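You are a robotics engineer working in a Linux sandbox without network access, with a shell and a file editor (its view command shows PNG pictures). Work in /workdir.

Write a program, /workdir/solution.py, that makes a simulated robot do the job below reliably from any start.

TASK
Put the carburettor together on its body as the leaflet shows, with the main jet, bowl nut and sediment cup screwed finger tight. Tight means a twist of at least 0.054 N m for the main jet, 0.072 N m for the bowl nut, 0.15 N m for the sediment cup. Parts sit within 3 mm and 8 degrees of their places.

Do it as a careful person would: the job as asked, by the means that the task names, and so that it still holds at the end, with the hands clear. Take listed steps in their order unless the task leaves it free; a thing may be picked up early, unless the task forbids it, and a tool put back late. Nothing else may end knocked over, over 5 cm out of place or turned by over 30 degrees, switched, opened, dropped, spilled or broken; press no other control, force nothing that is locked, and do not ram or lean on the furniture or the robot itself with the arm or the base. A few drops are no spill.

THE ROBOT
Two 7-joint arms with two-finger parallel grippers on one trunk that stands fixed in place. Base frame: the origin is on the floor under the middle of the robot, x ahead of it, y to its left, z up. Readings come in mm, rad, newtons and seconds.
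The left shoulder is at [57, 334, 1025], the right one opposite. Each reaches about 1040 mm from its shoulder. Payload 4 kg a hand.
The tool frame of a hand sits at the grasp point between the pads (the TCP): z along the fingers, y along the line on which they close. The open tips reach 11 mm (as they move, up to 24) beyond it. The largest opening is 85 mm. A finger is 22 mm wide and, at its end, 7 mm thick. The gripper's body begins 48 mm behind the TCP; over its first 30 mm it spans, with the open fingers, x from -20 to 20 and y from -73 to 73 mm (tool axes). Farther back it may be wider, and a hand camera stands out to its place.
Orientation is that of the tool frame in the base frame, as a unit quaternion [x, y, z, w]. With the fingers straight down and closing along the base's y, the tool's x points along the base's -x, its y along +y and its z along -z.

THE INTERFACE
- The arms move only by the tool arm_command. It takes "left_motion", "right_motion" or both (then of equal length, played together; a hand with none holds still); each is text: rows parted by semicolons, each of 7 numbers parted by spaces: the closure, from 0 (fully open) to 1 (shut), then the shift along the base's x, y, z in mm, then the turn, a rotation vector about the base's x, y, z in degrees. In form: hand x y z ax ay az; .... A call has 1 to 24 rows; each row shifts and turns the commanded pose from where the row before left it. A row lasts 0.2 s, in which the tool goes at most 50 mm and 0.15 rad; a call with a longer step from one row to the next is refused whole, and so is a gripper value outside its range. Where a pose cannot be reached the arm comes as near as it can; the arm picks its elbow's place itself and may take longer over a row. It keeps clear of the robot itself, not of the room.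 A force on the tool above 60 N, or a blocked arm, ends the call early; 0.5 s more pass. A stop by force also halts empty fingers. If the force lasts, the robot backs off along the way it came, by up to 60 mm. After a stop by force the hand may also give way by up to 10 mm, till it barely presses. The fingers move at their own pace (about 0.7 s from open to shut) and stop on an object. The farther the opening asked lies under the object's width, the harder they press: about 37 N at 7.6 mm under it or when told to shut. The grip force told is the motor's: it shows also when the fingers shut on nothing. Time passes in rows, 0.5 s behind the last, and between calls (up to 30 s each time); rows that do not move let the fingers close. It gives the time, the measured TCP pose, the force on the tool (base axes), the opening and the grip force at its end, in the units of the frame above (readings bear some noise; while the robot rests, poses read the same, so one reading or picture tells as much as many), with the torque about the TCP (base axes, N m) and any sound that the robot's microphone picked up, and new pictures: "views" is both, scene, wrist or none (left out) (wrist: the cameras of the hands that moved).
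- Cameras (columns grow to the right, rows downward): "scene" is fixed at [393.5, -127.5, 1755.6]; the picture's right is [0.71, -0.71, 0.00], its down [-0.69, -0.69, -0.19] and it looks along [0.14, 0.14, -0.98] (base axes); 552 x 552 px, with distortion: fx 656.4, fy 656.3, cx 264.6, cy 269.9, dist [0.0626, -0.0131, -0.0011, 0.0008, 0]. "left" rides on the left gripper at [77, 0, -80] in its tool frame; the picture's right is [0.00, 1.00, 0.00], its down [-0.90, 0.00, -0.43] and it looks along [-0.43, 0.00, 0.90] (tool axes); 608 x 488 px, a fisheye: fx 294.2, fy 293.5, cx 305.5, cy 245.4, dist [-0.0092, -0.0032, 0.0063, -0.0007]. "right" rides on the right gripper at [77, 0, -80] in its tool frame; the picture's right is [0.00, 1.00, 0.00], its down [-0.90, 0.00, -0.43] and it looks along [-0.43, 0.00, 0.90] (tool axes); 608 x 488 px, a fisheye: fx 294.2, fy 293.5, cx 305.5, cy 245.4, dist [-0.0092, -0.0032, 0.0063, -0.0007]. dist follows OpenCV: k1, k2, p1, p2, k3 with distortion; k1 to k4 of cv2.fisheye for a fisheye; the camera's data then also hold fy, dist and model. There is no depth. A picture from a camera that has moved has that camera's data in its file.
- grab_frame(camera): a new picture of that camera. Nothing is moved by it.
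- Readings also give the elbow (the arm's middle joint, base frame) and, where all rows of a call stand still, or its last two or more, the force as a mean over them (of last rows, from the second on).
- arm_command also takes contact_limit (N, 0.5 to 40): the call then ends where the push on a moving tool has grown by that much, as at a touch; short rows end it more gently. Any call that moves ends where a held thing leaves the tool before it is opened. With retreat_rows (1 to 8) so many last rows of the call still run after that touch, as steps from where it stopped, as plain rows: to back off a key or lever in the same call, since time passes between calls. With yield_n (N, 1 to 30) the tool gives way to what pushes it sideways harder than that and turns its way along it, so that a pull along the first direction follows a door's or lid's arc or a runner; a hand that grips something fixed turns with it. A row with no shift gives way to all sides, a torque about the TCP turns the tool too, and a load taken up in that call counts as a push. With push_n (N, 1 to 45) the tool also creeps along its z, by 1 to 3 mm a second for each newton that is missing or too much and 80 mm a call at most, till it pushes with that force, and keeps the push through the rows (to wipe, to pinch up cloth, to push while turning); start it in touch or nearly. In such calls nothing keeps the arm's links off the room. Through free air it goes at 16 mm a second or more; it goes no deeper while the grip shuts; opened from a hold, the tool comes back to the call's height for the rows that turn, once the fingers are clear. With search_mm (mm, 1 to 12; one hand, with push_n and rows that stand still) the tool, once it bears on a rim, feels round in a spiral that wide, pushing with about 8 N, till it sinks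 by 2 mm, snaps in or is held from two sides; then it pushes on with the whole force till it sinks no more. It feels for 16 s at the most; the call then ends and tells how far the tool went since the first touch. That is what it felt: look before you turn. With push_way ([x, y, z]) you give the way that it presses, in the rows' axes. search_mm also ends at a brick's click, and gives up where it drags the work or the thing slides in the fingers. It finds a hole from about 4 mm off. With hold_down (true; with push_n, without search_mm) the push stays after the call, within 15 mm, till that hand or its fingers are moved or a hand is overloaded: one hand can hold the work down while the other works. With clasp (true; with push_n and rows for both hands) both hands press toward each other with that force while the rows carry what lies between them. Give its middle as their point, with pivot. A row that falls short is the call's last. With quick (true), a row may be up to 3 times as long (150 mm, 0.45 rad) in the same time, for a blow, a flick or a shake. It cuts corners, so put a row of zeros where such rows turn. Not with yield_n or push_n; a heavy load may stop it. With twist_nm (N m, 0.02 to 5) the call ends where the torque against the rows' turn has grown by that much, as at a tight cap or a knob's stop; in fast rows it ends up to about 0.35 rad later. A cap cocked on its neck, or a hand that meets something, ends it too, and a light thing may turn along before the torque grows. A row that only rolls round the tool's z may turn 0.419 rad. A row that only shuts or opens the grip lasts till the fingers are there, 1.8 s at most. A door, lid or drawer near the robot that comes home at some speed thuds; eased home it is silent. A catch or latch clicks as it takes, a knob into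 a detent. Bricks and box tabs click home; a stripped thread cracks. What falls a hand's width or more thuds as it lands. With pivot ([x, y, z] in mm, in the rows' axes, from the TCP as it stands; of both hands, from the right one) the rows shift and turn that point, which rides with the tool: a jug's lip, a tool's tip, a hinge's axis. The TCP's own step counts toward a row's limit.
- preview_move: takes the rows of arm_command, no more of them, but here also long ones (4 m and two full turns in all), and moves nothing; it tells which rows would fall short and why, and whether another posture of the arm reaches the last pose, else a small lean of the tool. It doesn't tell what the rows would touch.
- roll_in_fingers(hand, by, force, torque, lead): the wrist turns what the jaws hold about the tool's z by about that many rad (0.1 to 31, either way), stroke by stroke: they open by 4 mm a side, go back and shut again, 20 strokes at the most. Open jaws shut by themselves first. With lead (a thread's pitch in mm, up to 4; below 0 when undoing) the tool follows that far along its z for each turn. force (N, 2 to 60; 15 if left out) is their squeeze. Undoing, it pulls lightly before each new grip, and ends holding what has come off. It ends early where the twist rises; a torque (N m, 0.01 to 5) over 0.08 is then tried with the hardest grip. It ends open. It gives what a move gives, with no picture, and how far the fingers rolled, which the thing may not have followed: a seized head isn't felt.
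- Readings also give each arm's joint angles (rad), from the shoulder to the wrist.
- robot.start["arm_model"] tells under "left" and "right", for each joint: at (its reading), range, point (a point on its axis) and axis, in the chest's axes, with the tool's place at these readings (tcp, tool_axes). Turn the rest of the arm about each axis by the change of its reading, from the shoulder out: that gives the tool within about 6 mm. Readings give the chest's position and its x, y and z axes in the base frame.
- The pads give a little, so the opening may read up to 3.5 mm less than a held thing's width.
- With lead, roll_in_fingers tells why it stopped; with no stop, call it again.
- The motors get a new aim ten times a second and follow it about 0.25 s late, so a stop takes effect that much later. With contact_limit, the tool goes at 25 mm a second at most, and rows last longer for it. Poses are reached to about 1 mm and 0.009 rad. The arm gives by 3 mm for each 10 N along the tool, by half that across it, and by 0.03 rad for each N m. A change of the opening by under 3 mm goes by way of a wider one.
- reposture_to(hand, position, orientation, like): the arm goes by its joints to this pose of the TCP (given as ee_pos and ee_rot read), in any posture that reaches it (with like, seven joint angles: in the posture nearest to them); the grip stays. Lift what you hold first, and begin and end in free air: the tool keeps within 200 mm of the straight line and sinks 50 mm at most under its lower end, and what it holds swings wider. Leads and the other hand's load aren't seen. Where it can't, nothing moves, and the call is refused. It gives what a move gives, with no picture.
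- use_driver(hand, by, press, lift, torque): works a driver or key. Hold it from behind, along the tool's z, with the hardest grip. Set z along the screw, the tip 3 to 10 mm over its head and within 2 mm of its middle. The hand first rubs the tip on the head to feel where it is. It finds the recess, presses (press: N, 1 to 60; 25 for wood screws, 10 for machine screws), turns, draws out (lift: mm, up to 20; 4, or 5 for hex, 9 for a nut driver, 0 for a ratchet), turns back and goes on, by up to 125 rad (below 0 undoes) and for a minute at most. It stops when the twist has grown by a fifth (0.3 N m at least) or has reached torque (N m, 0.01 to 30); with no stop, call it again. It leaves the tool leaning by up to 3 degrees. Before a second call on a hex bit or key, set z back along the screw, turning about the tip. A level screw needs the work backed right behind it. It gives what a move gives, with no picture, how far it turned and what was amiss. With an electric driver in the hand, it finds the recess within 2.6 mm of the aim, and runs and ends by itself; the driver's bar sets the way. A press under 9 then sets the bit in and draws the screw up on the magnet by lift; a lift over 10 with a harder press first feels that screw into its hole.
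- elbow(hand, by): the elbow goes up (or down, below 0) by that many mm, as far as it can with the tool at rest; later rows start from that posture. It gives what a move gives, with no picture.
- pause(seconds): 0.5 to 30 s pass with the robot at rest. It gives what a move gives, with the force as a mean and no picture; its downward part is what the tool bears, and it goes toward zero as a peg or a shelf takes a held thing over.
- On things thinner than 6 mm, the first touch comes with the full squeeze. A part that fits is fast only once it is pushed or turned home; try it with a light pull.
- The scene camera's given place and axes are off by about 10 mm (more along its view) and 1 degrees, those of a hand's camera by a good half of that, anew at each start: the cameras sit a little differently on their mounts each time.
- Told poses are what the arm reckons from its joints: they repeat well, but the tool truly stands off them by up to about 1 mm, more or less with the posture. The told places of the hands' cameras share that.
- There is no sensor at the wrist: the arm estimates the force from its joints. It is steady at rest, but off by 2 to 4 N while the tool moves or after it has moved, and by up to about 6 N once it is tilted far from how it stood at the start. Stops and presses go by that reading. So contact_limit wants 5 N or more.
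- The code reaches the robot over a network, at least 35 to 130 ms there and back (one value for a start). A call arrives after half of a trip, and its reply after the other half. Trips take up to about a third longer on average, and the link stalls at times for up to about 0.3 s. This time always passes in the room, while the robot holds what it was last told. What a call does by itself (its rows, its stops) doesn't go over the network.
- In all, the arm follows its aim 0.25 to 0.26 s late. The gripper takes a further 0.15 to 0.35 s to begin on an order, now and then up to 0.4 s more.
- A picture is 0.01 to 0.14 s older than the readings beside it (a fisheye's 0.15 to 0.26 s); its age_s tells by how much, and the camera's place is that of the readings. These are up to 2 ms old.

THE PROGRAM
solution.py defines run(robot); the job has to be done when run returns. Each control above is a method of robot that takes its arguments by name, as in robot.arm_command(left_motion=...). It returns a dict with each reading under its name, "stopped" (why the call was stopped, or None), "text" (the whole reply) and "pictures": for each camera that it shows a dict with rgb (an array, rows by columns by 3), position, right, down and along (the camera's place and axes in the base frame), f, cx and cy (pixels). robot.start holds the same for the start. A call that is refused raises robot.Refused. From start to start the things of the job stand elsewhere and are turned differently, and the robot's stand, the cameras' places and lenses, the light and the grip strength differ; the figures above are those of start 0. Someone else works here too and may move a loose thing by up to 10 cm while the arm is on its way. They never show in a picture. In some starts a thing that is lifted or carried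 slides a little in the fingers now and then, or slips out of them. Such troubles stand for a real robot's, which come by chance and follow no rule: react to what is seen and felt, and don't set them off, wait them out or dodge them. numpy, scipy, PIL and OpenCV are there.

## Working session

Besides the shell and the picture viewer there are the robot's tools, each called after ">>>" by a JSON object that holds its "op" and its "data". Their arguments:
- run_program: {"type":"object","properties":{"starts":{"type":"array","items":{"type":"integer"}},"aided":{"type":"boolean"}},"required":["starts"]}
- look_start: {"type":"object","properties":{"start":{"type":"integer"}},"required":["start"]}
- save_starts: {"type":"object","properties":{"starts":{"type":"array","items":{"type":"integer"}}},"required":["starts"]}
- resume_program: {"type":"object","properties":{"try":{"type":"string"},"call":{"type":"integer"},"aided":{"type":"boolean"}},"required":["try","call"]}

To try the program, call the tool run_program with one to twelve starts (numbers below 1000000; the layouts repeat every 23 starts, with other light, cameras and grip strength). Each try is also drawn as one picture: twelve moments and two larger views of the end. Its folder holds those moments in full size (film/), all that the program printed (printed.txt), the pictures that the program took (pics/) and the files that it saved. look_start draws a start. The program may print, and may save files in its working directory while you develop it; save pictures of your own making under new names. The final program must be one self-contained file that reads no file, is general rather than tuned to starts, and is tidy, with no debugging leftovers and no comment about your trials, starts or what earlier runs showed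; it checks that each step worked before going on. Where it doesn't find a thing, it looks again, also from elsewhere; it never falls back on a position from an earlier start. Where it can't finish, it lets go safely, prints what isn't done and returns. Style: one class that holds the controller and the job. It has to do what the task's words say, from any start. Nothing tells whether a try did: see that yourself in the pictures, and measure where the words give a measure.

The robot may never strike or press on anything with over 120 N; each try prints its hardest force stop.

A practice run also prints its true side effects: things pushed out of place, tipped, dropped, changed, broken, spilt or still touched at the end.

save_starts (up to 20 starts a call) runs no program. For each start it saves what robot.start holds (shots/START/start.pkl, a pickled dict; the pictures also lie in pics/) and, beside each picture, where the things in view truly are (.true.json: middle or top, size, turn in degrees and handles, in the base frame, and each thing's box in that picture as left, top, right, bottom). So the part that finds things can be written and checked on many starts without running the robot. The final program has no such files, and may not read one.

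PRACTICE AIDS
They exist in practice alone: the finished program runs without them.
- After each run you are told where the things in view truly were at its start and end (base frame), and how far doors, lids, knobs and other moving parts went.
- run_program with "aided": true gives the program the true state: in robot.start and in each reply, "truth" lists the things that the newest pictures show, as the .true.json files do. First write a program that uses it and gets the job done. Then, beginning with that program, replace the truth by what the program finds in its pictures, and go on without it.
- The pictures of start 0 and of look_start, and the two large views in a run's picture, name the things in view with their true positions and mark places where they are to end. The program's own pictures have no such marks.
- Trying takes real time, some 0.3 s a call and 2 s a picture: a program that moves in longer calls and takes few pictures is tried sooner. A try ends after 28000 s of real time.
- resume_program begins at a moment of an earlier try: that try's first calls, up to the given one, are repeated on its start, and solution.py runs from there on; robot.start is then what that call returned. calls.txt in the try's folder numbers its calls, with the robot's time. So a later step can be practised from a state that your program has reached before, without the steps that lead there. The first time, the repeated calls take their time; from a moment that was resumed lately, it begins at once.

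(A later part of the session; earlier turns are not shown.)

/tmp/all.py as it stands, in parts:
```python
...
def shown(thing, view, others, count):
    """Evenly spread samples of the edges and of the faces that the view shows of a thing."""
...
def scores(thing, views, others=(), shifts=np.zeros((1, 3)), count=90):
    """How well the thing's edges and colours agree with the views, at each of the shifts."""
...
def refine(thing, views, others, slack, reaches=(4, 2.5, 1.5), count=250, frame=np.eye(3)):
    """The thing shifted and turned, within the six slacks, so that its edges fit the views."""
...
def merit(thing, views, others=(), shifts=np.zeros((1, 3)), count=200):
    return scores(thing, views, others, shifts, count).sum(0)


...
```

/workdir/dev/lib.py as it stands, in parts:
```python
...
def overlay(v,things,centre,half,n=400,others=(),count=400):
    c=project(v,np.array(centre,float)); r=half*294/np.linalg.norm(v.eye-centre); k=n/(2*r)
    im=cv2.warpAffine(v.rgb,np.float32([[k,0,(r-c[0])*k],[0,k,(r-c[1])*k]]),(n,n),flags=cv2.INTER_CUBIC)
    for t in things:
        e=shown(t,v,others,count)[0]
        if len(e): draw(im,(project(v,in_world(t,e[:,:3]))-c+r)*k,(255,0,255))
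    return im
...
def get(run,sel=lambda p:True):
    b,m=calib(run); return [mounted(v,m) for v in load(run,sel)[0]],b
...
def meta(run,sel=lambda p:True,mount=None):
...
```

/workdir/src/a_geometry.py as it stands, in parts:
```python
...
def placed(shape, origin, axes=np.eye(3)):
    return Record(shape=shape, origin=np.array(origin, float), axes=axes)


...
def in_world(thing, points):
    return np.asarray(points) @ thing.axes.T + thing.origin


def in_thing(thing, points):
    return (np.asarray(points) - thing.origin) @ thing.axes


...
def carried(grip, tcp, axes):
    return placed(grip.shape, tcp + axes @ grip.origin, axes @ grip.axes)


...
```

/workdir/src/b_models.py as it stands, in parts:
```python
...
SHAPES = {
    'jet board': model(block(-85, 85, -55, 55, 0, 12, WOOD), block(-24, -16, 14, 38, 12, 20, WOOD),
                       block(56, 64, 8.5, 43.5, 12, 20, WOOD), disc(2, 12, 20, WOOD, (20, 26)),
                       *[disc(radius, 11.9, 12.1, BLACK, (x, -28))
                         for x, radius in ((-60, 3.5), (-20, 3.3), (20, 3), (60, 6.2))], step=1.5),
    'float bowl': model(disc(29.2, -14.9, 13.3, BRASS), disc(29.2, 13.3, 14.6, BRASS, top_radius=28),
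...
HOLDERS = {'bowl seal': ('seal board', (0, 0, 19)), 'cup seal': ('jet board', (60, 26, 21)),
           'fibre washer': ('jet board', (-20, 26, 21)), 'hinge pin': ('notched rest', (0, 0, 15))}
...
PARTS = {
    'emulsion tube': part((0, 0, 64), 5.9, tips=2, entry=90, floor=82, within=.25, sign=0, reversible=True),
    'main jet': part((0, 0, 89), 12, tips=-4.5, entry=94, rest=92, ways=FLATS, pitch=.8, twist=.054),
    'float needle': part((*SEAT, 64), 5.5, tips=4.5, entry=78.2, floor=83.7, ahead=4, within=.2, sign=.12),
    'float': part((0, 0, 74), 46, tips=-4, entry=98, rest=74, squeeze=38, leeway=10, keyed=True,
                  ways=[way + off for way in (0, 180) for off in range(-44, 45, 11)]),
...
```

```bash
cd /workdir && awk '/CHECKPOINT cup seal/,0' runs/031_start7/log.txt | grep -v '= fit' | cut -c1-220 | sed -n '14,42p;62,100p'; grep -A9 'roll_.*stopped' runs/031_start2/log.txt | cut -c1-220
```

```text
   #497 1030 arm_c 7 cl [ 375.8 -365.   781.9] [-10.1  -0. ] F [-0.1  0.1  0.4] Tz -0.04 g 37.6 0.0 
   #498 1031 arm_c 1  [ 374.8 -364.6  782.3] [-10.1   0.1] F [0.1 0.1 0.9] Tz -0.05 g 37.6 0.0 
   #499 1032 arm_c 1  [ 374.8 -364.6  782.3] [-10.1   0.1] F [-0.5  0.   0.8] Tz -0.04 g 26.4 10.0 
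   #500 1033 pause 1  [ 374.8 -364.6  782.3] [-10.1   0.1] F [-0.5  0.   0.9] Tz -0.05 g 26.4 10.2 
   #501 1035 arm_c 4  [ 375.  -364.6  788.3] [-10.    0.1] F [-0.8  1.8 -1. ] Tz -0.01 g 26.4 10.5 
   #502 1036 arm_c 3  [ 374.6 -364.5  807.2] [-10.    0.1] F [-0.5  0.6 -1.4] Tz -0.13 g 26.4 9.6 
   #503 1037 pause 1  [ 374.7 -364.5  807.1] [-10.1   0.1] F [-0.2  0.1 -1. ] Tz -0.12 g 26.4 10.1 
= see_grip [ 0.05  0.02 21.53] [0.9 0. ] merit 0.58 cup seal at [ 374.79 -364.45  785.57] tilt 1 | err [-1.2  0.6 -0.4] true tilt 1
> insert cup seal
   #505 1041 arm_c 14  [ 404.  -572.4  851.8] [-0.1  1.1] F [0.2 3.4 1.3] Tz -0.13 g 26.4 10.2 
   #506 1042 pause 1  [ 404.2 -572.3  852.3] [-0.1  1.1] F [0.4 3.4 1.4] Tz -0.12 g 26.4 9.9 
= see_grip [-0.03 -0.04 21.53] [0.7 0.1] merit 0.53 cup seal at [ 404.6  -572.39  830.77] tilt 1 | err [-1.4  0.6 -1.2] true tilt 1
   #508 1045 arm_c 8 cl [ 404.3 -572.7  837.6] [-0.1  0.6] F [0.  0.8 2.4] Tz 0.0 g 26.4 10.0 
   #509 1046 pause 1  [ 404.4 -572.8  837.9] [-0.1  0.6] F [-0.4  0.8  2.4] Tz -0.03 g 26.4 10.1 
= see_grip [-0.02 -0.03 21.53] [0.3 0.1] merit 0.46 cup seal at [ 404.59 -572.81  816.37] tilt 0 | err [-1.4  0.2 -0.6] true tilt 1
   #511 1048 arm_c 4 cl [ 404.5 -572.   831. ] [-0.1  0.1] F [-2.5 -0.7  1.9] Tz 0.02 g 26.4 10.2 
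   #512 1049 arm_c 1  [ 404.4 -571.7  831.3] [0.3 0.3] F [-0.6 -1.4  1.2] Tz 0.01 g 26.4 10.0 
   #513 1050 arm_c 1  [ 404.3 -572.4  831.2] [ 0.  -0.1] F [-2.1 -0.2 -0.3] Tz 0.03 g 26.4 9.4 
   #514 1050 arm_c 1  [ 404.7 -571.2  831.2] [-0.   0.2] F [-1.  -0.6  0.5] Tz -0.05 g 26.4 10.1 
   #515 1051 arm_c 1  [ 404.2 -572.5  831.2] [-0.   0.2] F [-1.7  0.4  0.2] Tz -0.06 g 26.4 10.5 
   #516 1052 arm_c 1  [ 404.1 -572.7  831.2] [-0.   0.5] F [-0.6 -0.4  1.3] Tz -0.01 g 26.4 10.0 
   #517 1053 arm_c 5 cl [ 404.1 -572.6  823.6] [-0.1  0.5] F [-2.9 -0.9  3.8] Tz 0.05 g 26.4 10.0 
   #518 1054 arm_c 1  [ 404.3 -572.4  822.6] [-0.1  0.5] F [-1.1  0.6  1. ] Tz 0.03 g 34.0 0.0 
   #519 1056 arm_c 6  [ 404.5 -572.4  857.5] [-0.   0.6] F [-1.2  0.  -0.2] Tz -0.01 g 34.0 0.1 
> seated cup seal
   #520 1060 arm_c 17  [ 407.9 -560.8  869. ] [-110.2   10. ] F [-2.2 -1.   1.8] Tz 0.14 g 34.0 0.2 
   #521 1062 pause 1  [ 408.2 -560.9  869. ] [-110.   10.] F [-2.2 -0.8  2. ] Tz 0.12 g 34.0 0.1 
SEAT cup seal 0.54 stuck 0.53 (array([ 0.24, -0.21,  2.98]), 3) | true (array([0.38, 0.59, 0.34]), 0)
   #523 1067 arm_c 21  [ 395.  -580.3  869.3] [39.7 10.1] F [0.4 1.1 0.1] Tz -0.03 g 34.0 0.1 
   #542 1093 arm_c 3  [ 264.  -511.7  798.1] [-45.3   0.2] F [-1.3 -0.1  1.1] Tz -0.09 g 25.7 26.2 
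   #543 1094 pause 1  [ 263.9 -511.5  797.8] [-45.3   0. ] F [-1.6  0.1  0.7] Tz -0.05 g 25.7 26.0 
= see_grip [-0.38  0.01 16.45] [0.1 0. ] merit 0.33 sediment cup at [ 263.56 -511.32  781.35] tilt 0 | err [-0.4  0.7  0.4] true tilt 0
> insert sediment cup
   #545 1097 arm_c 10  [ 405.  -572.4  876.5] [0. 0.] F [-0.9 -0.6  1.3] Tz -0.01 g 25.7 26.0 
   #546 1098 pause 1  [ 404.9 -572.4  876.9] [0.  0.1] F [-0.7 -0.6  1.3] Tz -0.04 g 25.7 25.9 
= see_grip [-0.44  0.02 16.44] [-0.1  0.1] merit 0.22 sediment cup at [ 404.5  -572.29  860.45] tilt 1 | err [-0.5  0.7 -0.5] true tilt 1
   #548 1101 arm_c 8 cl [ 404.6 -572.7  861.7] [ 0.  -0.1] F [-1.9  2.   0.8] Tz 0.16 g 25.7 25.7 
   #549 1102 pause 1  [ 404.7 -572.8  862.2] [ 0.  -0.1] F [-2.   2.   0.7] Tz 0.14 g 25.7 25.7 
= see_grip [-0.35  0.02 16.44] [-0.5  0.1] merit 0.18 sediment cup at [ 404.32 -572.86  845.76] tilt 0 | err [-0.7  0.1 -0.2] true tilt 0
   #551 1104 arm_c 4 cl [ 404.7 -572.5  855.8] [ 0.  -0.1] F [-0.4  1.3 -0.6] Tz 0.11 g 25.7 26.0 
   #552 1106 arm_c 10 cl [ 404.9 -572.8  838.9] [0. 0.] F [-0.5  0.9  1.5] Tz 0.08 g 25.7 25.9 stopped in row 10 (right hand): the force on the tool changed by as much as was asked; the commanded pose now lies on the row
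> screw sediment cup
   #553 1156 roll_ 1  [ 404.5 -572.7  836.8] [180.    0.9] F [ 0.4 -0.3  0.2] Tz 0.08 g 38.4 0.1 fingers rolled: 12.566 | strokes: 5
   #554 1157 arm_c 1  [ 405.6 -572.9  837.1] [180.    0.9] F [ 0.1 -1.   0.1] Tz 0.02 g 38.4 0.0 
   #555 1197 roll_ 1  [ 404.5 -572.9  836.1] [-127.1    0.5] F [-0.9  0.8  0.9] Tz 0.0 g 38.8 0.1 fingers rolled: 6.388 | strokes: 4 | stopped: the twist at the wrist rose to the torque asked for
= roll ('sediment cup', 4.552000000000002)  the twist at the wrist rose to the torque asked for
   #556 1198 arm_c 1  [ 404.6 -572.9  836.1] [-127.1    0.5] F [-1.3  1.1  1.5] Tz -0.03 g 25.2 26.0 
   #557 1200 pause 1  [ 404.5 -572.9  836.1] [-127.1    0.5] F [-1.5  2.4  3.5] Tz -0.01 g 25.2 25.6 
   #558 1200 arm_c 8  [ 404.4 -573.1  836.1] [-127.6    0.5] F [-1.5  0.6  0.8] Tz -0.17 g 25.7 25.3 stopped in row 2 (right hand): the torque grew by the amount asked; the commanded pose is now the measured one
   #559 1202 arm_c 8  [ 404.2 -572.8  836.1] [-151.1    0.3] F [0.2 1.2 1.2] Tz 0.06 g 25.7 26.2 
   #560 1204 arm_c 1  [ 404.2 -572.8  836.1] [-151.1    0.3] F [-0.5  1.6  0.7] Tz -0.07 g 36.7 0.0 
= tighten sediment cup True
   #561 1205 arm_c 4  [ 404.4 -573.1  861.6] [-151.1    0.3] F [-0.4  1.2  0.1] Tz -0.13 g 36.7 0.1 
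   #562 1206 arm_c 1  [ 404.5 -573.2  860.6] [-151.     0.6] F [0.  2.7 1.4] Tz -0.11 g 0.0 21.4 
   #563 1212 arm_c 22  [ 411.6 -575.9  879.5] [-0.3 -0.2] F [-0.8  0.3  0.4] Tz -0.02 g 0.0 21.8 
   #564 1212 arm_c 1  [ 410.8 -575.2  866.7] [0.1 0.2] F [-0.3  0.4  0.9] Tz -0.02 g 0.0 20.8 
   #565 1214 arm_c 7 cl [ 412.2 -575.5  859.2] [0.2 0.2] F [-1.8  2.3  1.1] Tz -0.11 g 0.0 16.0 stopped in row 7 (right hand): the force on the tool changed by as much as was asked; the commanded pose now lies on the row
   #566 1215 pause 1  [ 412.2 -575.5  859.2] [0.2 0.3] F [-2.1  2.5  0.7] Tz -0.11 g 0.0 20.8 
   #567 1216 arm_c 2  [ 410.9 -576.2  883.6] [0.2 0.2] F [-0.8  0.1  0.9] Tz 0.01 g 0.0 21.1 
= touch [71.  -2.  95.3] 0.30
   #568 1218 arm_c 5  [ 411.3 -575.7  964.1] [0.2 0.3] F [-2.1  0.   0.4] Tz -0.04 g 0.0 21.4 
The carburettor is together.
END cpu 171 real 1508
   #114 314 roll_ 1  [678.1  34.4 847.7] [46.4  1.8] F [ 0.2 -0.4 -1.3] Tz 0.11 g 19.1 0.1 fingers rolled: 12.392 | strokes: 7 | stopped: the twist at the wrist rose to the torque asked for
= roll ('main jet', 5.499999999999999)  the twist at the wrist rose to the torque asked for
   #115 315 arm_c 1  [678.1  34.4 847.7] [46.4  1.8] F [ 0.2 -0.1 -1.6] Tz 0.13 g 12.1 23.6 
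   #116 316 pause 1  [678.1  34.4 847.7] [46.4  1.8] F [ 0.1 -0.3 -1.5] Tz 0.12 g 12.1 23.9 
   #117 318 arm_c 8  [678.   34.4 847.7] [43.1  1.8] F [ 0.1  0.4 -2.6] Tz -0.01 g 12.1 23.6 stopped in row 3 (right hand): the torque grew by the amount asked; the commanded pose is now the measured one
   #118 320 arm_c 8  [677.2  34.7 847.7] [19.1  1.5] F [ 0.2  1.3 -0.8] Tz 0.08 g 13.6 23.1 
   #119 321 arm_c 1  [678.2  34.6 847.4] [18.7  1.4] F [ 0.2  1.4 -1.3] Tz 0.04 g 23.5 0.1 
= tighten main jet True
   #120 322 arm_c 4  [678.   34.4 872.7] [18.7  1.5] F [ 1.1  1.  -1. ] Tz -0.01 g 23.5 0.0 
   #121 323 arm_c 1  [677.9  34.4 872.5] [18.7  1.4] F [ 1.1  0.8 -0.9] Tz -0.02 g 0.0 19.2 
--
   #475 1025 roll_ 1  [678.2  35.  864.1] [44.6  1.5] F [ 0.9  1.1 -1.1] Tz 0.07 g 22.4 0.0 fingers rolled: 12.392 | strokes: 7 | stopped: the twist at the wrist rose to the torque asked for
= roll ('bowl nut', 7.749999999999999)  the twist at the wrist rose to the torque asked for
   #476 1026 arm_c 1  [678.5  34.7 864.1] [44.6  1.5] F [ 1.7  0.4 -0.7] Tz 0.1 g 14.1 23.7 
   #477 1027 pause 1  [678.5  34.8 864.1] [44.6  1.5] F [ 2.   0.1 -0.6] Tz 0.13 g 14.1 23.5 
   #478 1029 arm_c 8  [678.6  34.7 864.1] [20.5  0.7] F [ 2.8  0.6 -0.8] Tz 0.02 g 14.1 23.4 
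   #479 1031 arm_c 8  [678.5  34.7 864.1] [-3.3  0.4] F [ 2.3  1.9 -0.6] Tz 0.04 g 14.3 23.0 
   #480 1033 arm_c 1  [678.5  34.7 864.2] [-3.8  0.4] F [ 1.   1.6 -0.9] Tz 0.05 g 25.3 0.1 
= tighten bowl nut False
   #481 1034 arm_c 4  [678.7  35.  888.3] [-3.8  0.3] F [ 1.8  0.6 -0.4] Tz -0.01 g 25.3 0.1 
   #482 1035 arm_c 1  [678.7  35.  888.3] [-3.8  0.4] F [ 1.7  0.  -0.2] Tz -0.03 g 0.0 18.1 
```

```bash
cd /workdir && grep -A9 'roll_.*stopped' runs/031_start7/log.txt | cut -c1-150 | sed -n '1,19p'; cd dev; cat > t1.py <<'EOF'
from lib import *
def around(thing,point,r):
    sh=thing.shape; e=sh.edges.copy(); e[:,12]*=np.linalg.norm(e[:,:3]-point,axis=1)<r
    return placed(Record(**{**vars(sh),'edges':e}),thing.origin,thing.axes)
for run in ['031_start2','031_start7','030_start4','030_start13']:
    V=meta(run,lambda p:p.get('held') and 'insert' in p['stack'] or p.get('held') and p['P'][2]>800 and np.linalg.norm(p['P'][:2]-p['things']['body'][0][:2])<90)
    print(run)
    for v in V:
        n=v.p['held']; b=v.things['body']; g=placed(SHAPES[n],*v.p['grip']); c=carried(g,v.p['P'],v.p['R'])
        cov=[t for k,t in v.things.items() if k!='body']+[c]
        o=[]
        for r in 500,60,35:
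            bb=around(b,np.r_[PARTS[n].seat[:2],70],r)
            f=refine(bb,[v],cov,[1,1,0,0,0,0],count=900); o.append('%s %.2f %3d'%(in_thing(b,f.origin)[:2],scores(f,[v],cov,count=900)[0,0],len(shown(f,v,cov,900)[0])))
        print('%14s %d'%(n,v.n),' | '.join(o))
EOF
python3 t1.py
```

```text
   #120 312 roll_ 1  [ 405.  -504.9  848.4] [-117.5    0.7] F [0.2 0.4 2.1] Tz -0.03 g 18.9 0.0 fingers rolled: 11.973 | strokes: 6 | stopped: the twi
= roll ('main jet', 5.499999999999999)  the twist at the wrist rose to the torque asked for
   #121 313 arm_c 1  [ 405.  -504.9  848.4] [-117.5    0.7] F [0.6 0.5 2.1] Tz -0.02 g 12.1 26.0 
   #122 314 pause 1  [ 405.  -504.9  848.4] [-117.5    0.7] F [0.5 0.2 1.9] Tz -0.03 g 12.1 25.5 
   #123 315 arm_c 8  [ 404.8 -505.1  848.4] [-120.1    0.7] F [-1.9 -0.6  1.2] Tz 0.0 g 12.1 25.6 stopped in row 3 (right hand): the torque grew by th
   #124 317 arm_c 8  [ 405.  -504.7  848.5] [-143.8    0.6] F [-2.5  0.1  0. ] Tz 0.08 g 13.6 25.5 
   #125 319 arm_c 1  [ 405.  -504.7  848.5] [-143.8    0.6] F [-2.4  0.  -0.5] Tz -0.04 g 23.1 0.0 
= tighten main jet True
   #126 320 arm_c 4  [ 404.8 -504.9  873. ] [-143.8    0.6] F [-2.8  0.9  0.2] Tz -0.03 g 23.1 0.1 
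   #127 321 arm_c 1  [ 404.8 -504.9  873.1] [-143.8    0.6] F [-3.2  1.1  1.1] Tz -0.04 g 0.0 18.9 
--
   #436 943 roll_ 1  [ 404.1 -505.1  860.7] [-152.1   -1.1] F [-0.6  0.1  0.1] Tz 0.02 g 21.9 0.0 fingers rolled: 11.868 | strokes: 6 | stopped: it tu
= roll ('bowl nut', 7.749999999999999)  it turns too hard, or the strokes slip, at about 0.09 N m
   #437 944 arm_c 1  [ 404.1 -505.1  860.8] [-152.1   -1.1] F [-1.   0.2  0. ] Tz 0.02 g 16.0 26.2 
   #438 945 pause 1  [ 404.1 -505.1  860.8] [-152.1   -1.1] F [-0.8 -0.1  0.1] Tz -0.01 g 16.0 25.5 
   #439 946 arm_c 8  [ 404.1 -505.1  860.8] [-153.9   -1.1] F [ 0.3  0.3 -0.6] Tz 0.02 g 15.6 25.6 stopped in row 2 (right hand): the torque grew by t
   #440 948 arm_c 8  [ 404.2 -505.   860.7] [-177.7   -1. ] F [-1.1  1.6 -0.7] Tz 0.02 g 15.6 25.9 
   #441 949 arm_c 1  [ 404.2 -505.   860.7] [-177.7   -1. ] F [-0.7  1.   0.4] Tz -0.1 g 24.8 0.1 
= tighten bowl nut True
031_start2
 emulsion tube 71 [-0.05  0.15] 0.42 713 | [-0.01  0.16] 0.38 674 | [-0.02  0.2 ] 0.36 618
 emulsion tube 74 [-0.34 -0.13] 0.43 660 | [-0.32 -0.16] 0.39 588 | [-0.33 -0.06] 0.38 507
      main jet 106 [-0.13  0.02] 0.41 722 | [-0.09 -0.01] 0.38 690 | [-0.08  0.06] 0.36 636
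      main jet 109 [0.09 0.14] 0.42 658 | [0.15 0.11] 0.39 579 | [0.15 0.21] 0.37 498
  float needle 148 [0.01 0.08] 0.41 751 | [0.03 0.1 ] 0.38 730 | [-0.02  0.04] 0.30 629
  float needle 151 [-0.1  0.2] 0.41 702 | [-0.07  0.23] 0.39 644 | [-0.09  0.17] 0.32 488
         float 209 [-0.08 -0.08] 0.36 570 | [-0.06  0.07] 0.31 467 | [-0.12  0.29] 0.29 370
         float 212 [-0.04  0.08] 0.37 537 | [-0.07  0.19] 0.31 428 | [-0.09  0.26] 0.28 331
     hinge pin 270 [-0.06  0.16] 0.39 633 | [-0.01  0.1 ] 0.33 514 | [-0.07  0.2 ] 0.22 274
     hinge pin 273 [0.01 0.04] 0.40 619 | [0.02 0.1 ] 0.35 490 | [-0.08  0.07] 0.21 247
     bowl seal 306 [0.  0.2] 0.39 598 | [-0.06  0.19] 0.32 459 | [-0.1   0.25] 0.28 350
     bowl seal 309 [0.1  0.04] 0.38 579 | [-0.01  0.09] 0.32 438 | [-0.06  0.16] 0.24 319
    float bowl 368 [-0.08  0.48] 0.40 544 | [0.02 0.59] 0.34 400 | [ 0.07 -0.39] 0.30 262
    float bowl 371 [-0.18  0.2 ] 0.39 532 | [-0.12  0.22] 0.33 373 | [-0.08 -0.05] 0.30 233
  fibre washer 404 [-0.23  0.01] 0.38 474 | [-0.06 -0.13] 0.26 252 | [ 0.03 -0.26] 0.00  87
  fibre washer 407 [-0.07  0.01] 0.37 469 | [ 0.05 -0.19] 0.26 251 | [ 0.09 -0.25] 0.00  85
      bowl nut 465 [0.03 0.01] 0.37 480 | [0.13 0.06] 0.26 252 | [ 0.16 -0.27] 0.00  86
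      bowl nut 468 [0.03 0.22] 0.38 474 | [0.14 0.13] 0.27 252 | [ 0.27 -0.12] 0.00  85
 fuel strainer 510 [-0.04 -0.03] 0.35 474 | [ 0.12 -0.09] 0.32 649 | [ 0.04 -0.12] 0.34 878
 fuel strainer 513 [-0.47  0.16] 0.34 422 | [-0.33  0.03] 0.28 525 | [-0.36 -0.  ] 0.27 608
      cup seal 549 [-0.08  0.03] 0.30 435 | [ 0.15 -0.24] 0.23 564 | [-0.09 -0.31] 0.20 688
      cup seal 552 [-0.15  0.2 ] 0.32 407 | [ 0.11 -0.29] 0.22 524 | [ 0.14 -0.5 ] 0.21 671
      cup seal 558 [-0.26  0.03] 0.32 404 | [-0.01 -0.35] 0.25 534 | [ 0.02 -0.64] 0.25 613
031_start7
 emulsion tube 75 [ 0.12 -0.13] 0.40 706 | [ 0.19 -0.18] 0.38 662 | [ 0.19 -0.13] 0.36 606
 emulsion tube 78 [ 0.11 -0.09] 0.42 651 | [ 0.18 -0.16] 0.38 566 | [ 0.17 -0.11] 0.37 482
      main jet 109 [-0.03 -0.07] 0.40 715 | [ 0.07 -0.05] 0.38 684 | [ 0.08 -0.04] 0.37 628
      main jet 112 [0.13 0.03] 0.40 655 | [ 0.27 -0.04] 0.37 574 | [0.24 0.09] 0.33 493
  float needle 154 [-0.11 -0.06] 0.41 755 | [-0.02 -0.07] 0.36 744 | [-0.07 -0.05] 0.27 647
  float needle 157 [0.01 0.05] 0.42 696 | [0.1  0.02] 0.40 627 | [0.05 0.1 ] 0.32 458
         float 216 [0.1  0.07] 0.35 583 | [0.13 0.1 ] 0.30 487 | [0.1  0.26] 0.28 396
         float 219 [-0.05  0.05] 0.36 549 | [-0.05  0.09] 0.31 435 | [-0.07  0.19] 0.28 341
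     hinge pin 256 [ 0.09 -0.04] 0.39 659 | [ 0.18 -0.05] 0.33 532 | [0.1  0.16] 0.21 307
     hinge pin 259 [-0.04 -0.11] 0.40 646 | [ 0.06 -0.15] 0.34 509 | [0.01 0.09] 0.20 277
     bowl seal 290 [ 0.12 -0.07] 0.38 604 | [ 0.15 -0.09] 0.34 470 | [0.08 0.07] 0.29 361
     bowl seal 293 [0.14 0.01] 0.38 585 | [ 0.1  -0.03] 0.32 447 | [0.07 0.06] 0.27 332
    float bowl 326 [-0.09  0.27] 0.38 555 | [0.25 0.1 ] 0.30 401 | [ 0.39 -0.2 ] 0.28 275
    float bowl 329 [-0.27  0.03] 0.36 542 | [0.05 0.05] 0.30 379 | [ 0.24 -0.31] 0.25 242
  fibre washer 362 [-0.33  0.03] 0.36 483 | [ 0.03 -0.03] 0.26 253 | [ 0.23 -0.33] 0.00  88
  fibre washer 365 [-0.03  0.12] 0.37 474 | [ 0.33 -0.01] 0.26 253 | [ 0.42 -0.18] 0.00  86
      bowl nut 424 [-0.32 -0.11] 0.36 482 | [-0.02 -0.06] 0.27 252 | [-0.07  0.21] 0.00  88
      bowl nut 427 [-0.01 -0.18] 0.37 476 | [ 0.21 -0.35] 0.28 253 | [ 0.31 -0.32] 0.00  87
 fuel strainer 468 [ 0.14 -0.2 ] 0.27 233 | [ 0.18 -0.2 ] 0.35 425 | [ 0.25 -0.16] 0.36 510
 fuel strainer 471 [-0.25 -0.03] 0.33 469 | [-0.06 -0.14] 0.32 624 | [-0.16 -0.07] 0.35 815
 fuel strainer 474 [-0.08 -0.11] 0.31 429 | [ 0.03 -0.14] 0.27 517 | [-0.15 -0.08] 0.26 611
      cup seal 507 [-0.38  0.03] 0.30 438 | [-0.07 -0.17] 0.22 567 | [-0.22 -0.5 ] 0.19 693
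      cup seal 510 [-0.13  0.03] 0.31 419 | [ 0.12 -0.24] 0.24 544 | [ 0.18 -0.58] 0.21 643
  sediment cup 547 [-0.35  0.02] 0.30 449 | [-0.04 -0.45] 0.26 551 | [-0.09 -0.59] 0.27 677
  sediment cup 550 [-0.2   0.12] 0.33 424 | [ 0.12 -0.26] 0.29 517 | [ 0.17 -0.3 ] 0.29 598
030_start4
 emulsion tube 131 [-0.16  0.06] 0.43 710 | [-0.06 -0.05] 0.38 679 | [-0.06  0.06] 0.36 625
 emulsion tube 134 [-0.17  0.01] 0.44 660 | [-0.11 -0.01] 0.40 584 | [-0.13  0.02] 0.38 501
      main jet 163 [0.04 0.31] 0.43 723 | [0.08 0.19] 0.38 701 | [0.07 0.25] 0.36 654
      main jet 166 [-0.17 -0.02] 0.43 664 | [-0.14 -0.01] 0.39 592 | [-0.16  0.06] 0.37 514
  float needle 232 [-0.03  0.04] 0.42 752 | [-0.    0.02] 0.36 735 | [-0.04  0.05] 0.30 633
  float needle 235 [ 0.   -0.09] 0.43 701 | [ 0.02 -0.09] 0.39 639 | [-0.02 -0.21] 0.30 478
         float 286 [-0.16 -0.01] 0.37 567 | [-0.16  0.02] 0.32 468 | [-0.25  0.22] 0.29 374
         float 289 [-0.28  0.06] 0.38 535 | [-0.31  0.16] 0.32 424 | [-0.35  0.23] 0.29 327
     hinge pin 326 [-0.15 -0.04] 0.40 638 | [-0.08 -0.09] 0.34 518 | [-0.15  0.15] 0.22 291
     hinge pin 329 [-0.02  0.05] 0.41 616 | [0.05 0.06] 0.35 491 | [0.04 0.24] 0.21 240
030_start13
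 emulsion tube 71 [0.12 0.16] 0.41 705 | [0.19 0.06] 0.37 651 | [0.18 0.14] 0.34 593
 emulsion tube 74 [ 0.22 -0.05] 0.41 648 | [ 0.31 -0.12] 0.38 565 | [0.28 0.02] 0.36 480
      main jet 105 [-0.08 -0.02] 0.39 723 | [ 0.01 -0.05] 0.35 688 | [-0.  0.] 0.32 634
      main jet 108 [-0.   0.3] 0.41 658 | [0.04 0.27] 0.37 580 | [0.03 0.31] 0.35 497
  float needle 176 [-0.23  0.05] 0.41 741 | [-0.19  0.01] 0.36 724 | [-0.23 -0.02] 0.29 608
  float needle 179 [0.19 0.14] 0.42 702 | [0.27 0.13] 0.39 643 | [0.22 0.11] 0.31 486
         float 212 [0.16 0.15] 0.36 578 | [0.2  0.26] 0.31 474 | [0.12 0.43] 0.29 372
         float 215 [ 0.18 -0.04] 0.37 549 | [0.12 0.04] 0.32 438 | [0.08 0.16] 0.30 338
     hinge pin 271 [-0.07 -0.03] 0.40 662 | [0.04 0.06] 0.32 533 | [-0.03  0.07] 0.21 307
     hinge pin 274 [0.   0.18] 0.40 650 | [0.08 0.23] 0.33 511 | [0.02 0.19] 0.21 275
```

```bash
cd /workdir/dev; cat sheet.py; cat > t1.py <<'EOF'
from lib import *
ims=[]
for run,ns in ('031_start2',(513,552,558)),('031_start7',(474,510,522)):
    for v in meta(run,lambda p:p['n'] in ns):
        b=v.things['body']; th=[b]
        if v.p['held']: th.append(carried(placed(SHAPES[v.p['held']],*v.p['grip']),v.p['P'],v.p['R']))
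        ims.append(overlay(v,th,in_world(b,[68,0,68]),24,480,others=th+list(v.things.values()),count=700))
cv2.imwrite('/workdir/v/a.png',np.vstack([np.hstack(ims[:3]),np.hstack(ims[3:])])[:,:,::-1])
EOF
python3 t1.py
```

```text
import sys,pickle,cv2,numpy as np
def sheet(ims,cols,out,labels=None):
    ims=[np.ascontiguousarray(i) for i in ims]
    if labels:
        for i,l in zip(ims,labels): cv2.putText(i,str(l),(4,14),0,0.45,(255,0,255),1)
    h=max(i.shape[0] for i in ims); w=max(i.shape[1] for i in ims)
    ims=[np.pad(i,((0,h-i.shape[0]),(0,w-i.shape[1]),(0,0))) for i in ims]
    while len(ims)%cols: ims.append(ims[0]*0)
    cv2.imwrite(out,np.vstack([np.hstack(ims[i:i+cols]) for i in range(0,len(ims),cols)])[:,:,::-1])
def zoom(im,c,r,k):
    M=np.float32([[k,0,(r-c[0])*k],[0,k,(r-c[1])*k]]); return cv2.warpAffine(im,M,(int(2*r*k),int(2*r*k)),flags=cv2.INTER_CUBIC)
from base import *
def virtual(p,target,half,n=600,up=(0,0,1)):
    "pinhole crop looking at target, half = half width in mm at the target"
    t=np.array(p['position'],float); z=np.array(target)-t; D=np.linalg.norm(z); z/=D
    x=np.cross(z,up); 
    if np.linalg.norm(x)<0.05: x=np.cross(z,(1,0,0))
    x/=np.linalg.norm(x); y=np.cross(z,x)
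    a=(np.arange(n)-n/2+.5)/n*2*half
    G=np.array(target)+a[None,:,None]*x+a[:,None,None]*y
    m=project(p,G).astype(np.float32)
    im=cv2.remap(p['rgb'],m[...,0],m[...,1],cv2.INTER_CUBIC)
    def pr(X):
        d=np.asarray(X,float)-t; s=D/(d@z); return np.stack([(d@x*s/half+1)*n/2-.5,(d@y*s/half+1)*n/2-.5],-1)
    return im,pr
def draw(im,uv,col=(255,0,0)):
    for u in np.reshape(uv,(-1,2)):
        if np.isfinite(u).all() and abs(u).max()<5000: cv2.circle(im,(int(u[0]*16),int(u[1]*16)),12,col,-1,cv2.LINE_AA,4)
def ortho(p,c,z,half,n=600):
    a=(np.arange(n)-n/2+.5)/n*2*half
    G=np.stack(np.broadcast_arrays(c[0]-a[:,None],c[1]-a[None,:],z+0.),-1); m=project(p,G).astype(np.float32)
    return cv2.remap(p['rgb'],m[...,0],m[...,1],cv2.INTER_CUBIC)
```

View /workdir/v/a.png

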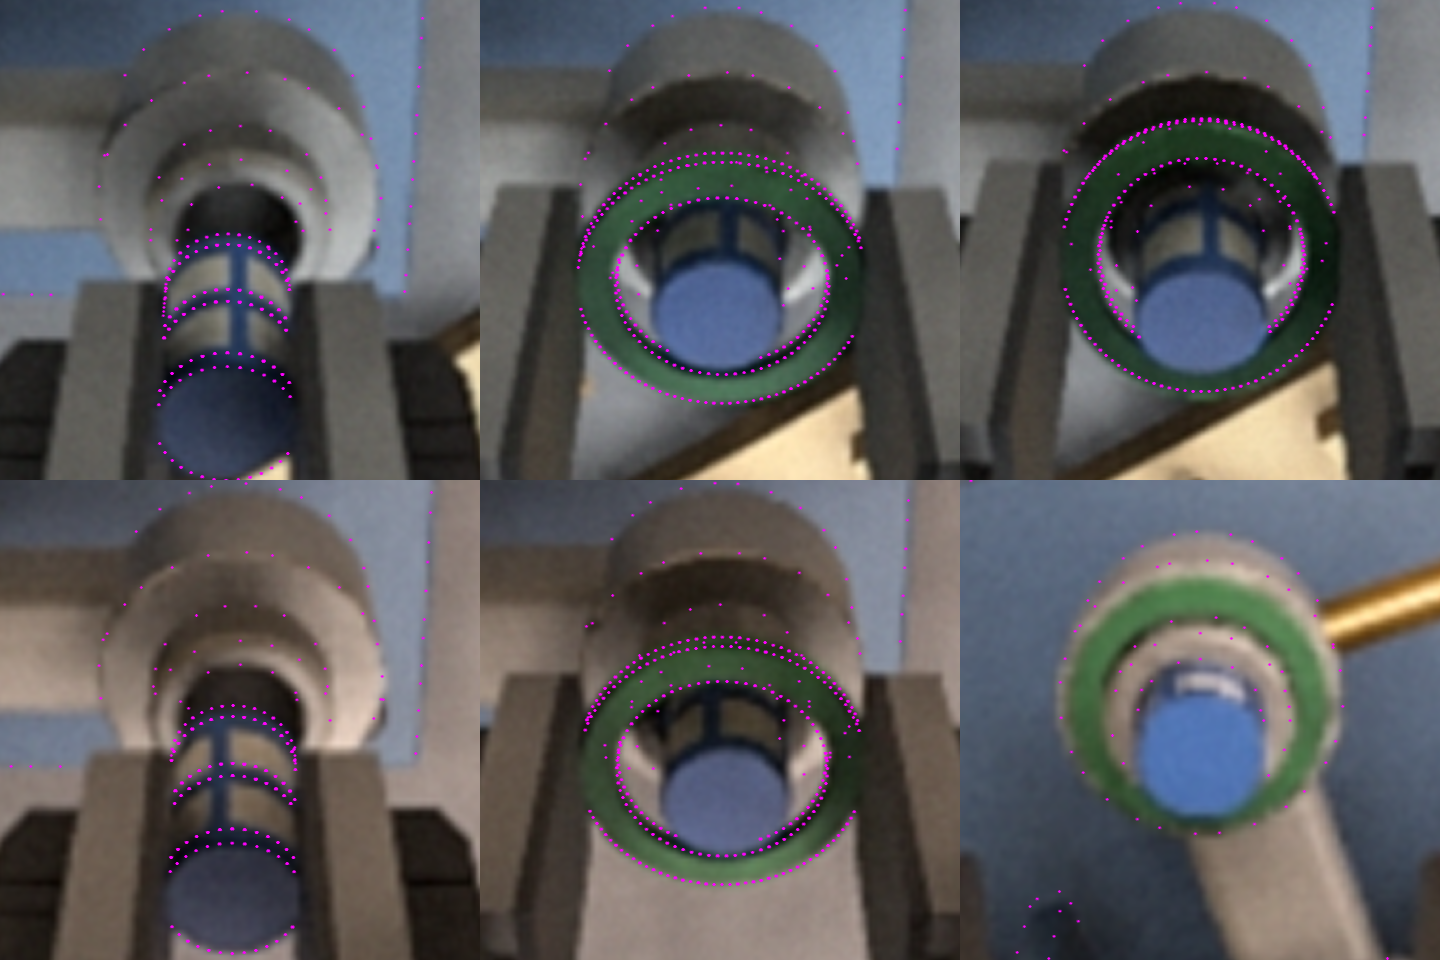

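```bash
cd /workdir/dev; cat > t1.py <<'EOF'
from lib import *
from collections import defaultdict
D=defaultdict(list)
for run in ['031_start2','031_start7','030_start4','030_start13']:
    V=meta(run,lambda p:p['part'] in PARTS and ('look_closely' in p['stack'] or 'pick' in p['stack'] or 'seated' in p['stack']))
    for a,b in zip(V,V[1:]):
        n=a.p['part']
        if b.p['part']!=n or b.n-a.n>4 or a.p['stack']!=b.p['stack'] or n not in b.things: continue
        t=b.things[n]; o=[x for k,x in b.things.items() if k!=n]
        f=refine(t,[a,b],o,[1,1,2,0,0,2],count=500); f=refine(f,[a,b],o,[1,1,2,0,0,2],(2,1.5),count=500)
        if merit(f,[a,b],o)[0]>.2: D[n,'seat' if 'seated' in a.p['stack'] else 'home' if t.origin[2]>752 and n in HOLDERS else 'table'].append(f.origin[2]-t.origin[2])
for k in sorted(D): print(k,np.array(D[k]),'%.2f'%np.mean(D[k]))
EOF
python3 t1.py
```

```text
('bowl nut', 'table') [ 0.02 -0.36  0.28  0.26] 0.05
('bowl seal', 'home') [0.18 0.29] 0.24
('bowl seal', 'seat') [1.2  1.97] 1.58
('cup seal', 'home') [0.01 0.14] 0.07
('cup seal', 'seat') [-0.15] -0.15
('cup seal', 'table') [0.39] 0.39
('emulsion tube', 'table') [ 0.21  0.59  0.13 -0.36  0.13 -0.09] 0.10
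('fibre washer', 'home') [-0.2  0.6] 0.20
('fibre washer', 'seat') [0.2  0.66] 0.43
('float', 'seat') [0.58 0.  ] 0.29
('float', 'table') [ 0.73  0.69  0.91  0.32  0.09 -0.03] 0.45
('float bowl', 'seat') [-0.34 -0.11] -0.23
('float bowl', 'table') [-1.21 -0.21 -0.41] -0.61
('float needle', 'seat') [ 2.71 -2.11 -4.76] -1.38
('float needle', 'table') [-0.01 -0.25 -0.98 -0.12] -0.34
('fuel strainer', 'seat') [ 1.3  -0.65] 0.32
('fuel strainer', 'table') [-0.38  0.26] -0.06
('hinge pin', 'home') [-1.01  0.25  0.47 -2.61  0.87  0.76  1.3 ] 0.01
('hinge pin', 'seat') [0.14 0.24 1.54 1.42] 0.83
('hinge pin', 'table') [ 0.13  1.8  -0.11] 0.61
('main jet', 'table') [0.3  0.37 0.19 0.04] 0.22
('sediment cup', 'table') [-0.05] -0.05
```

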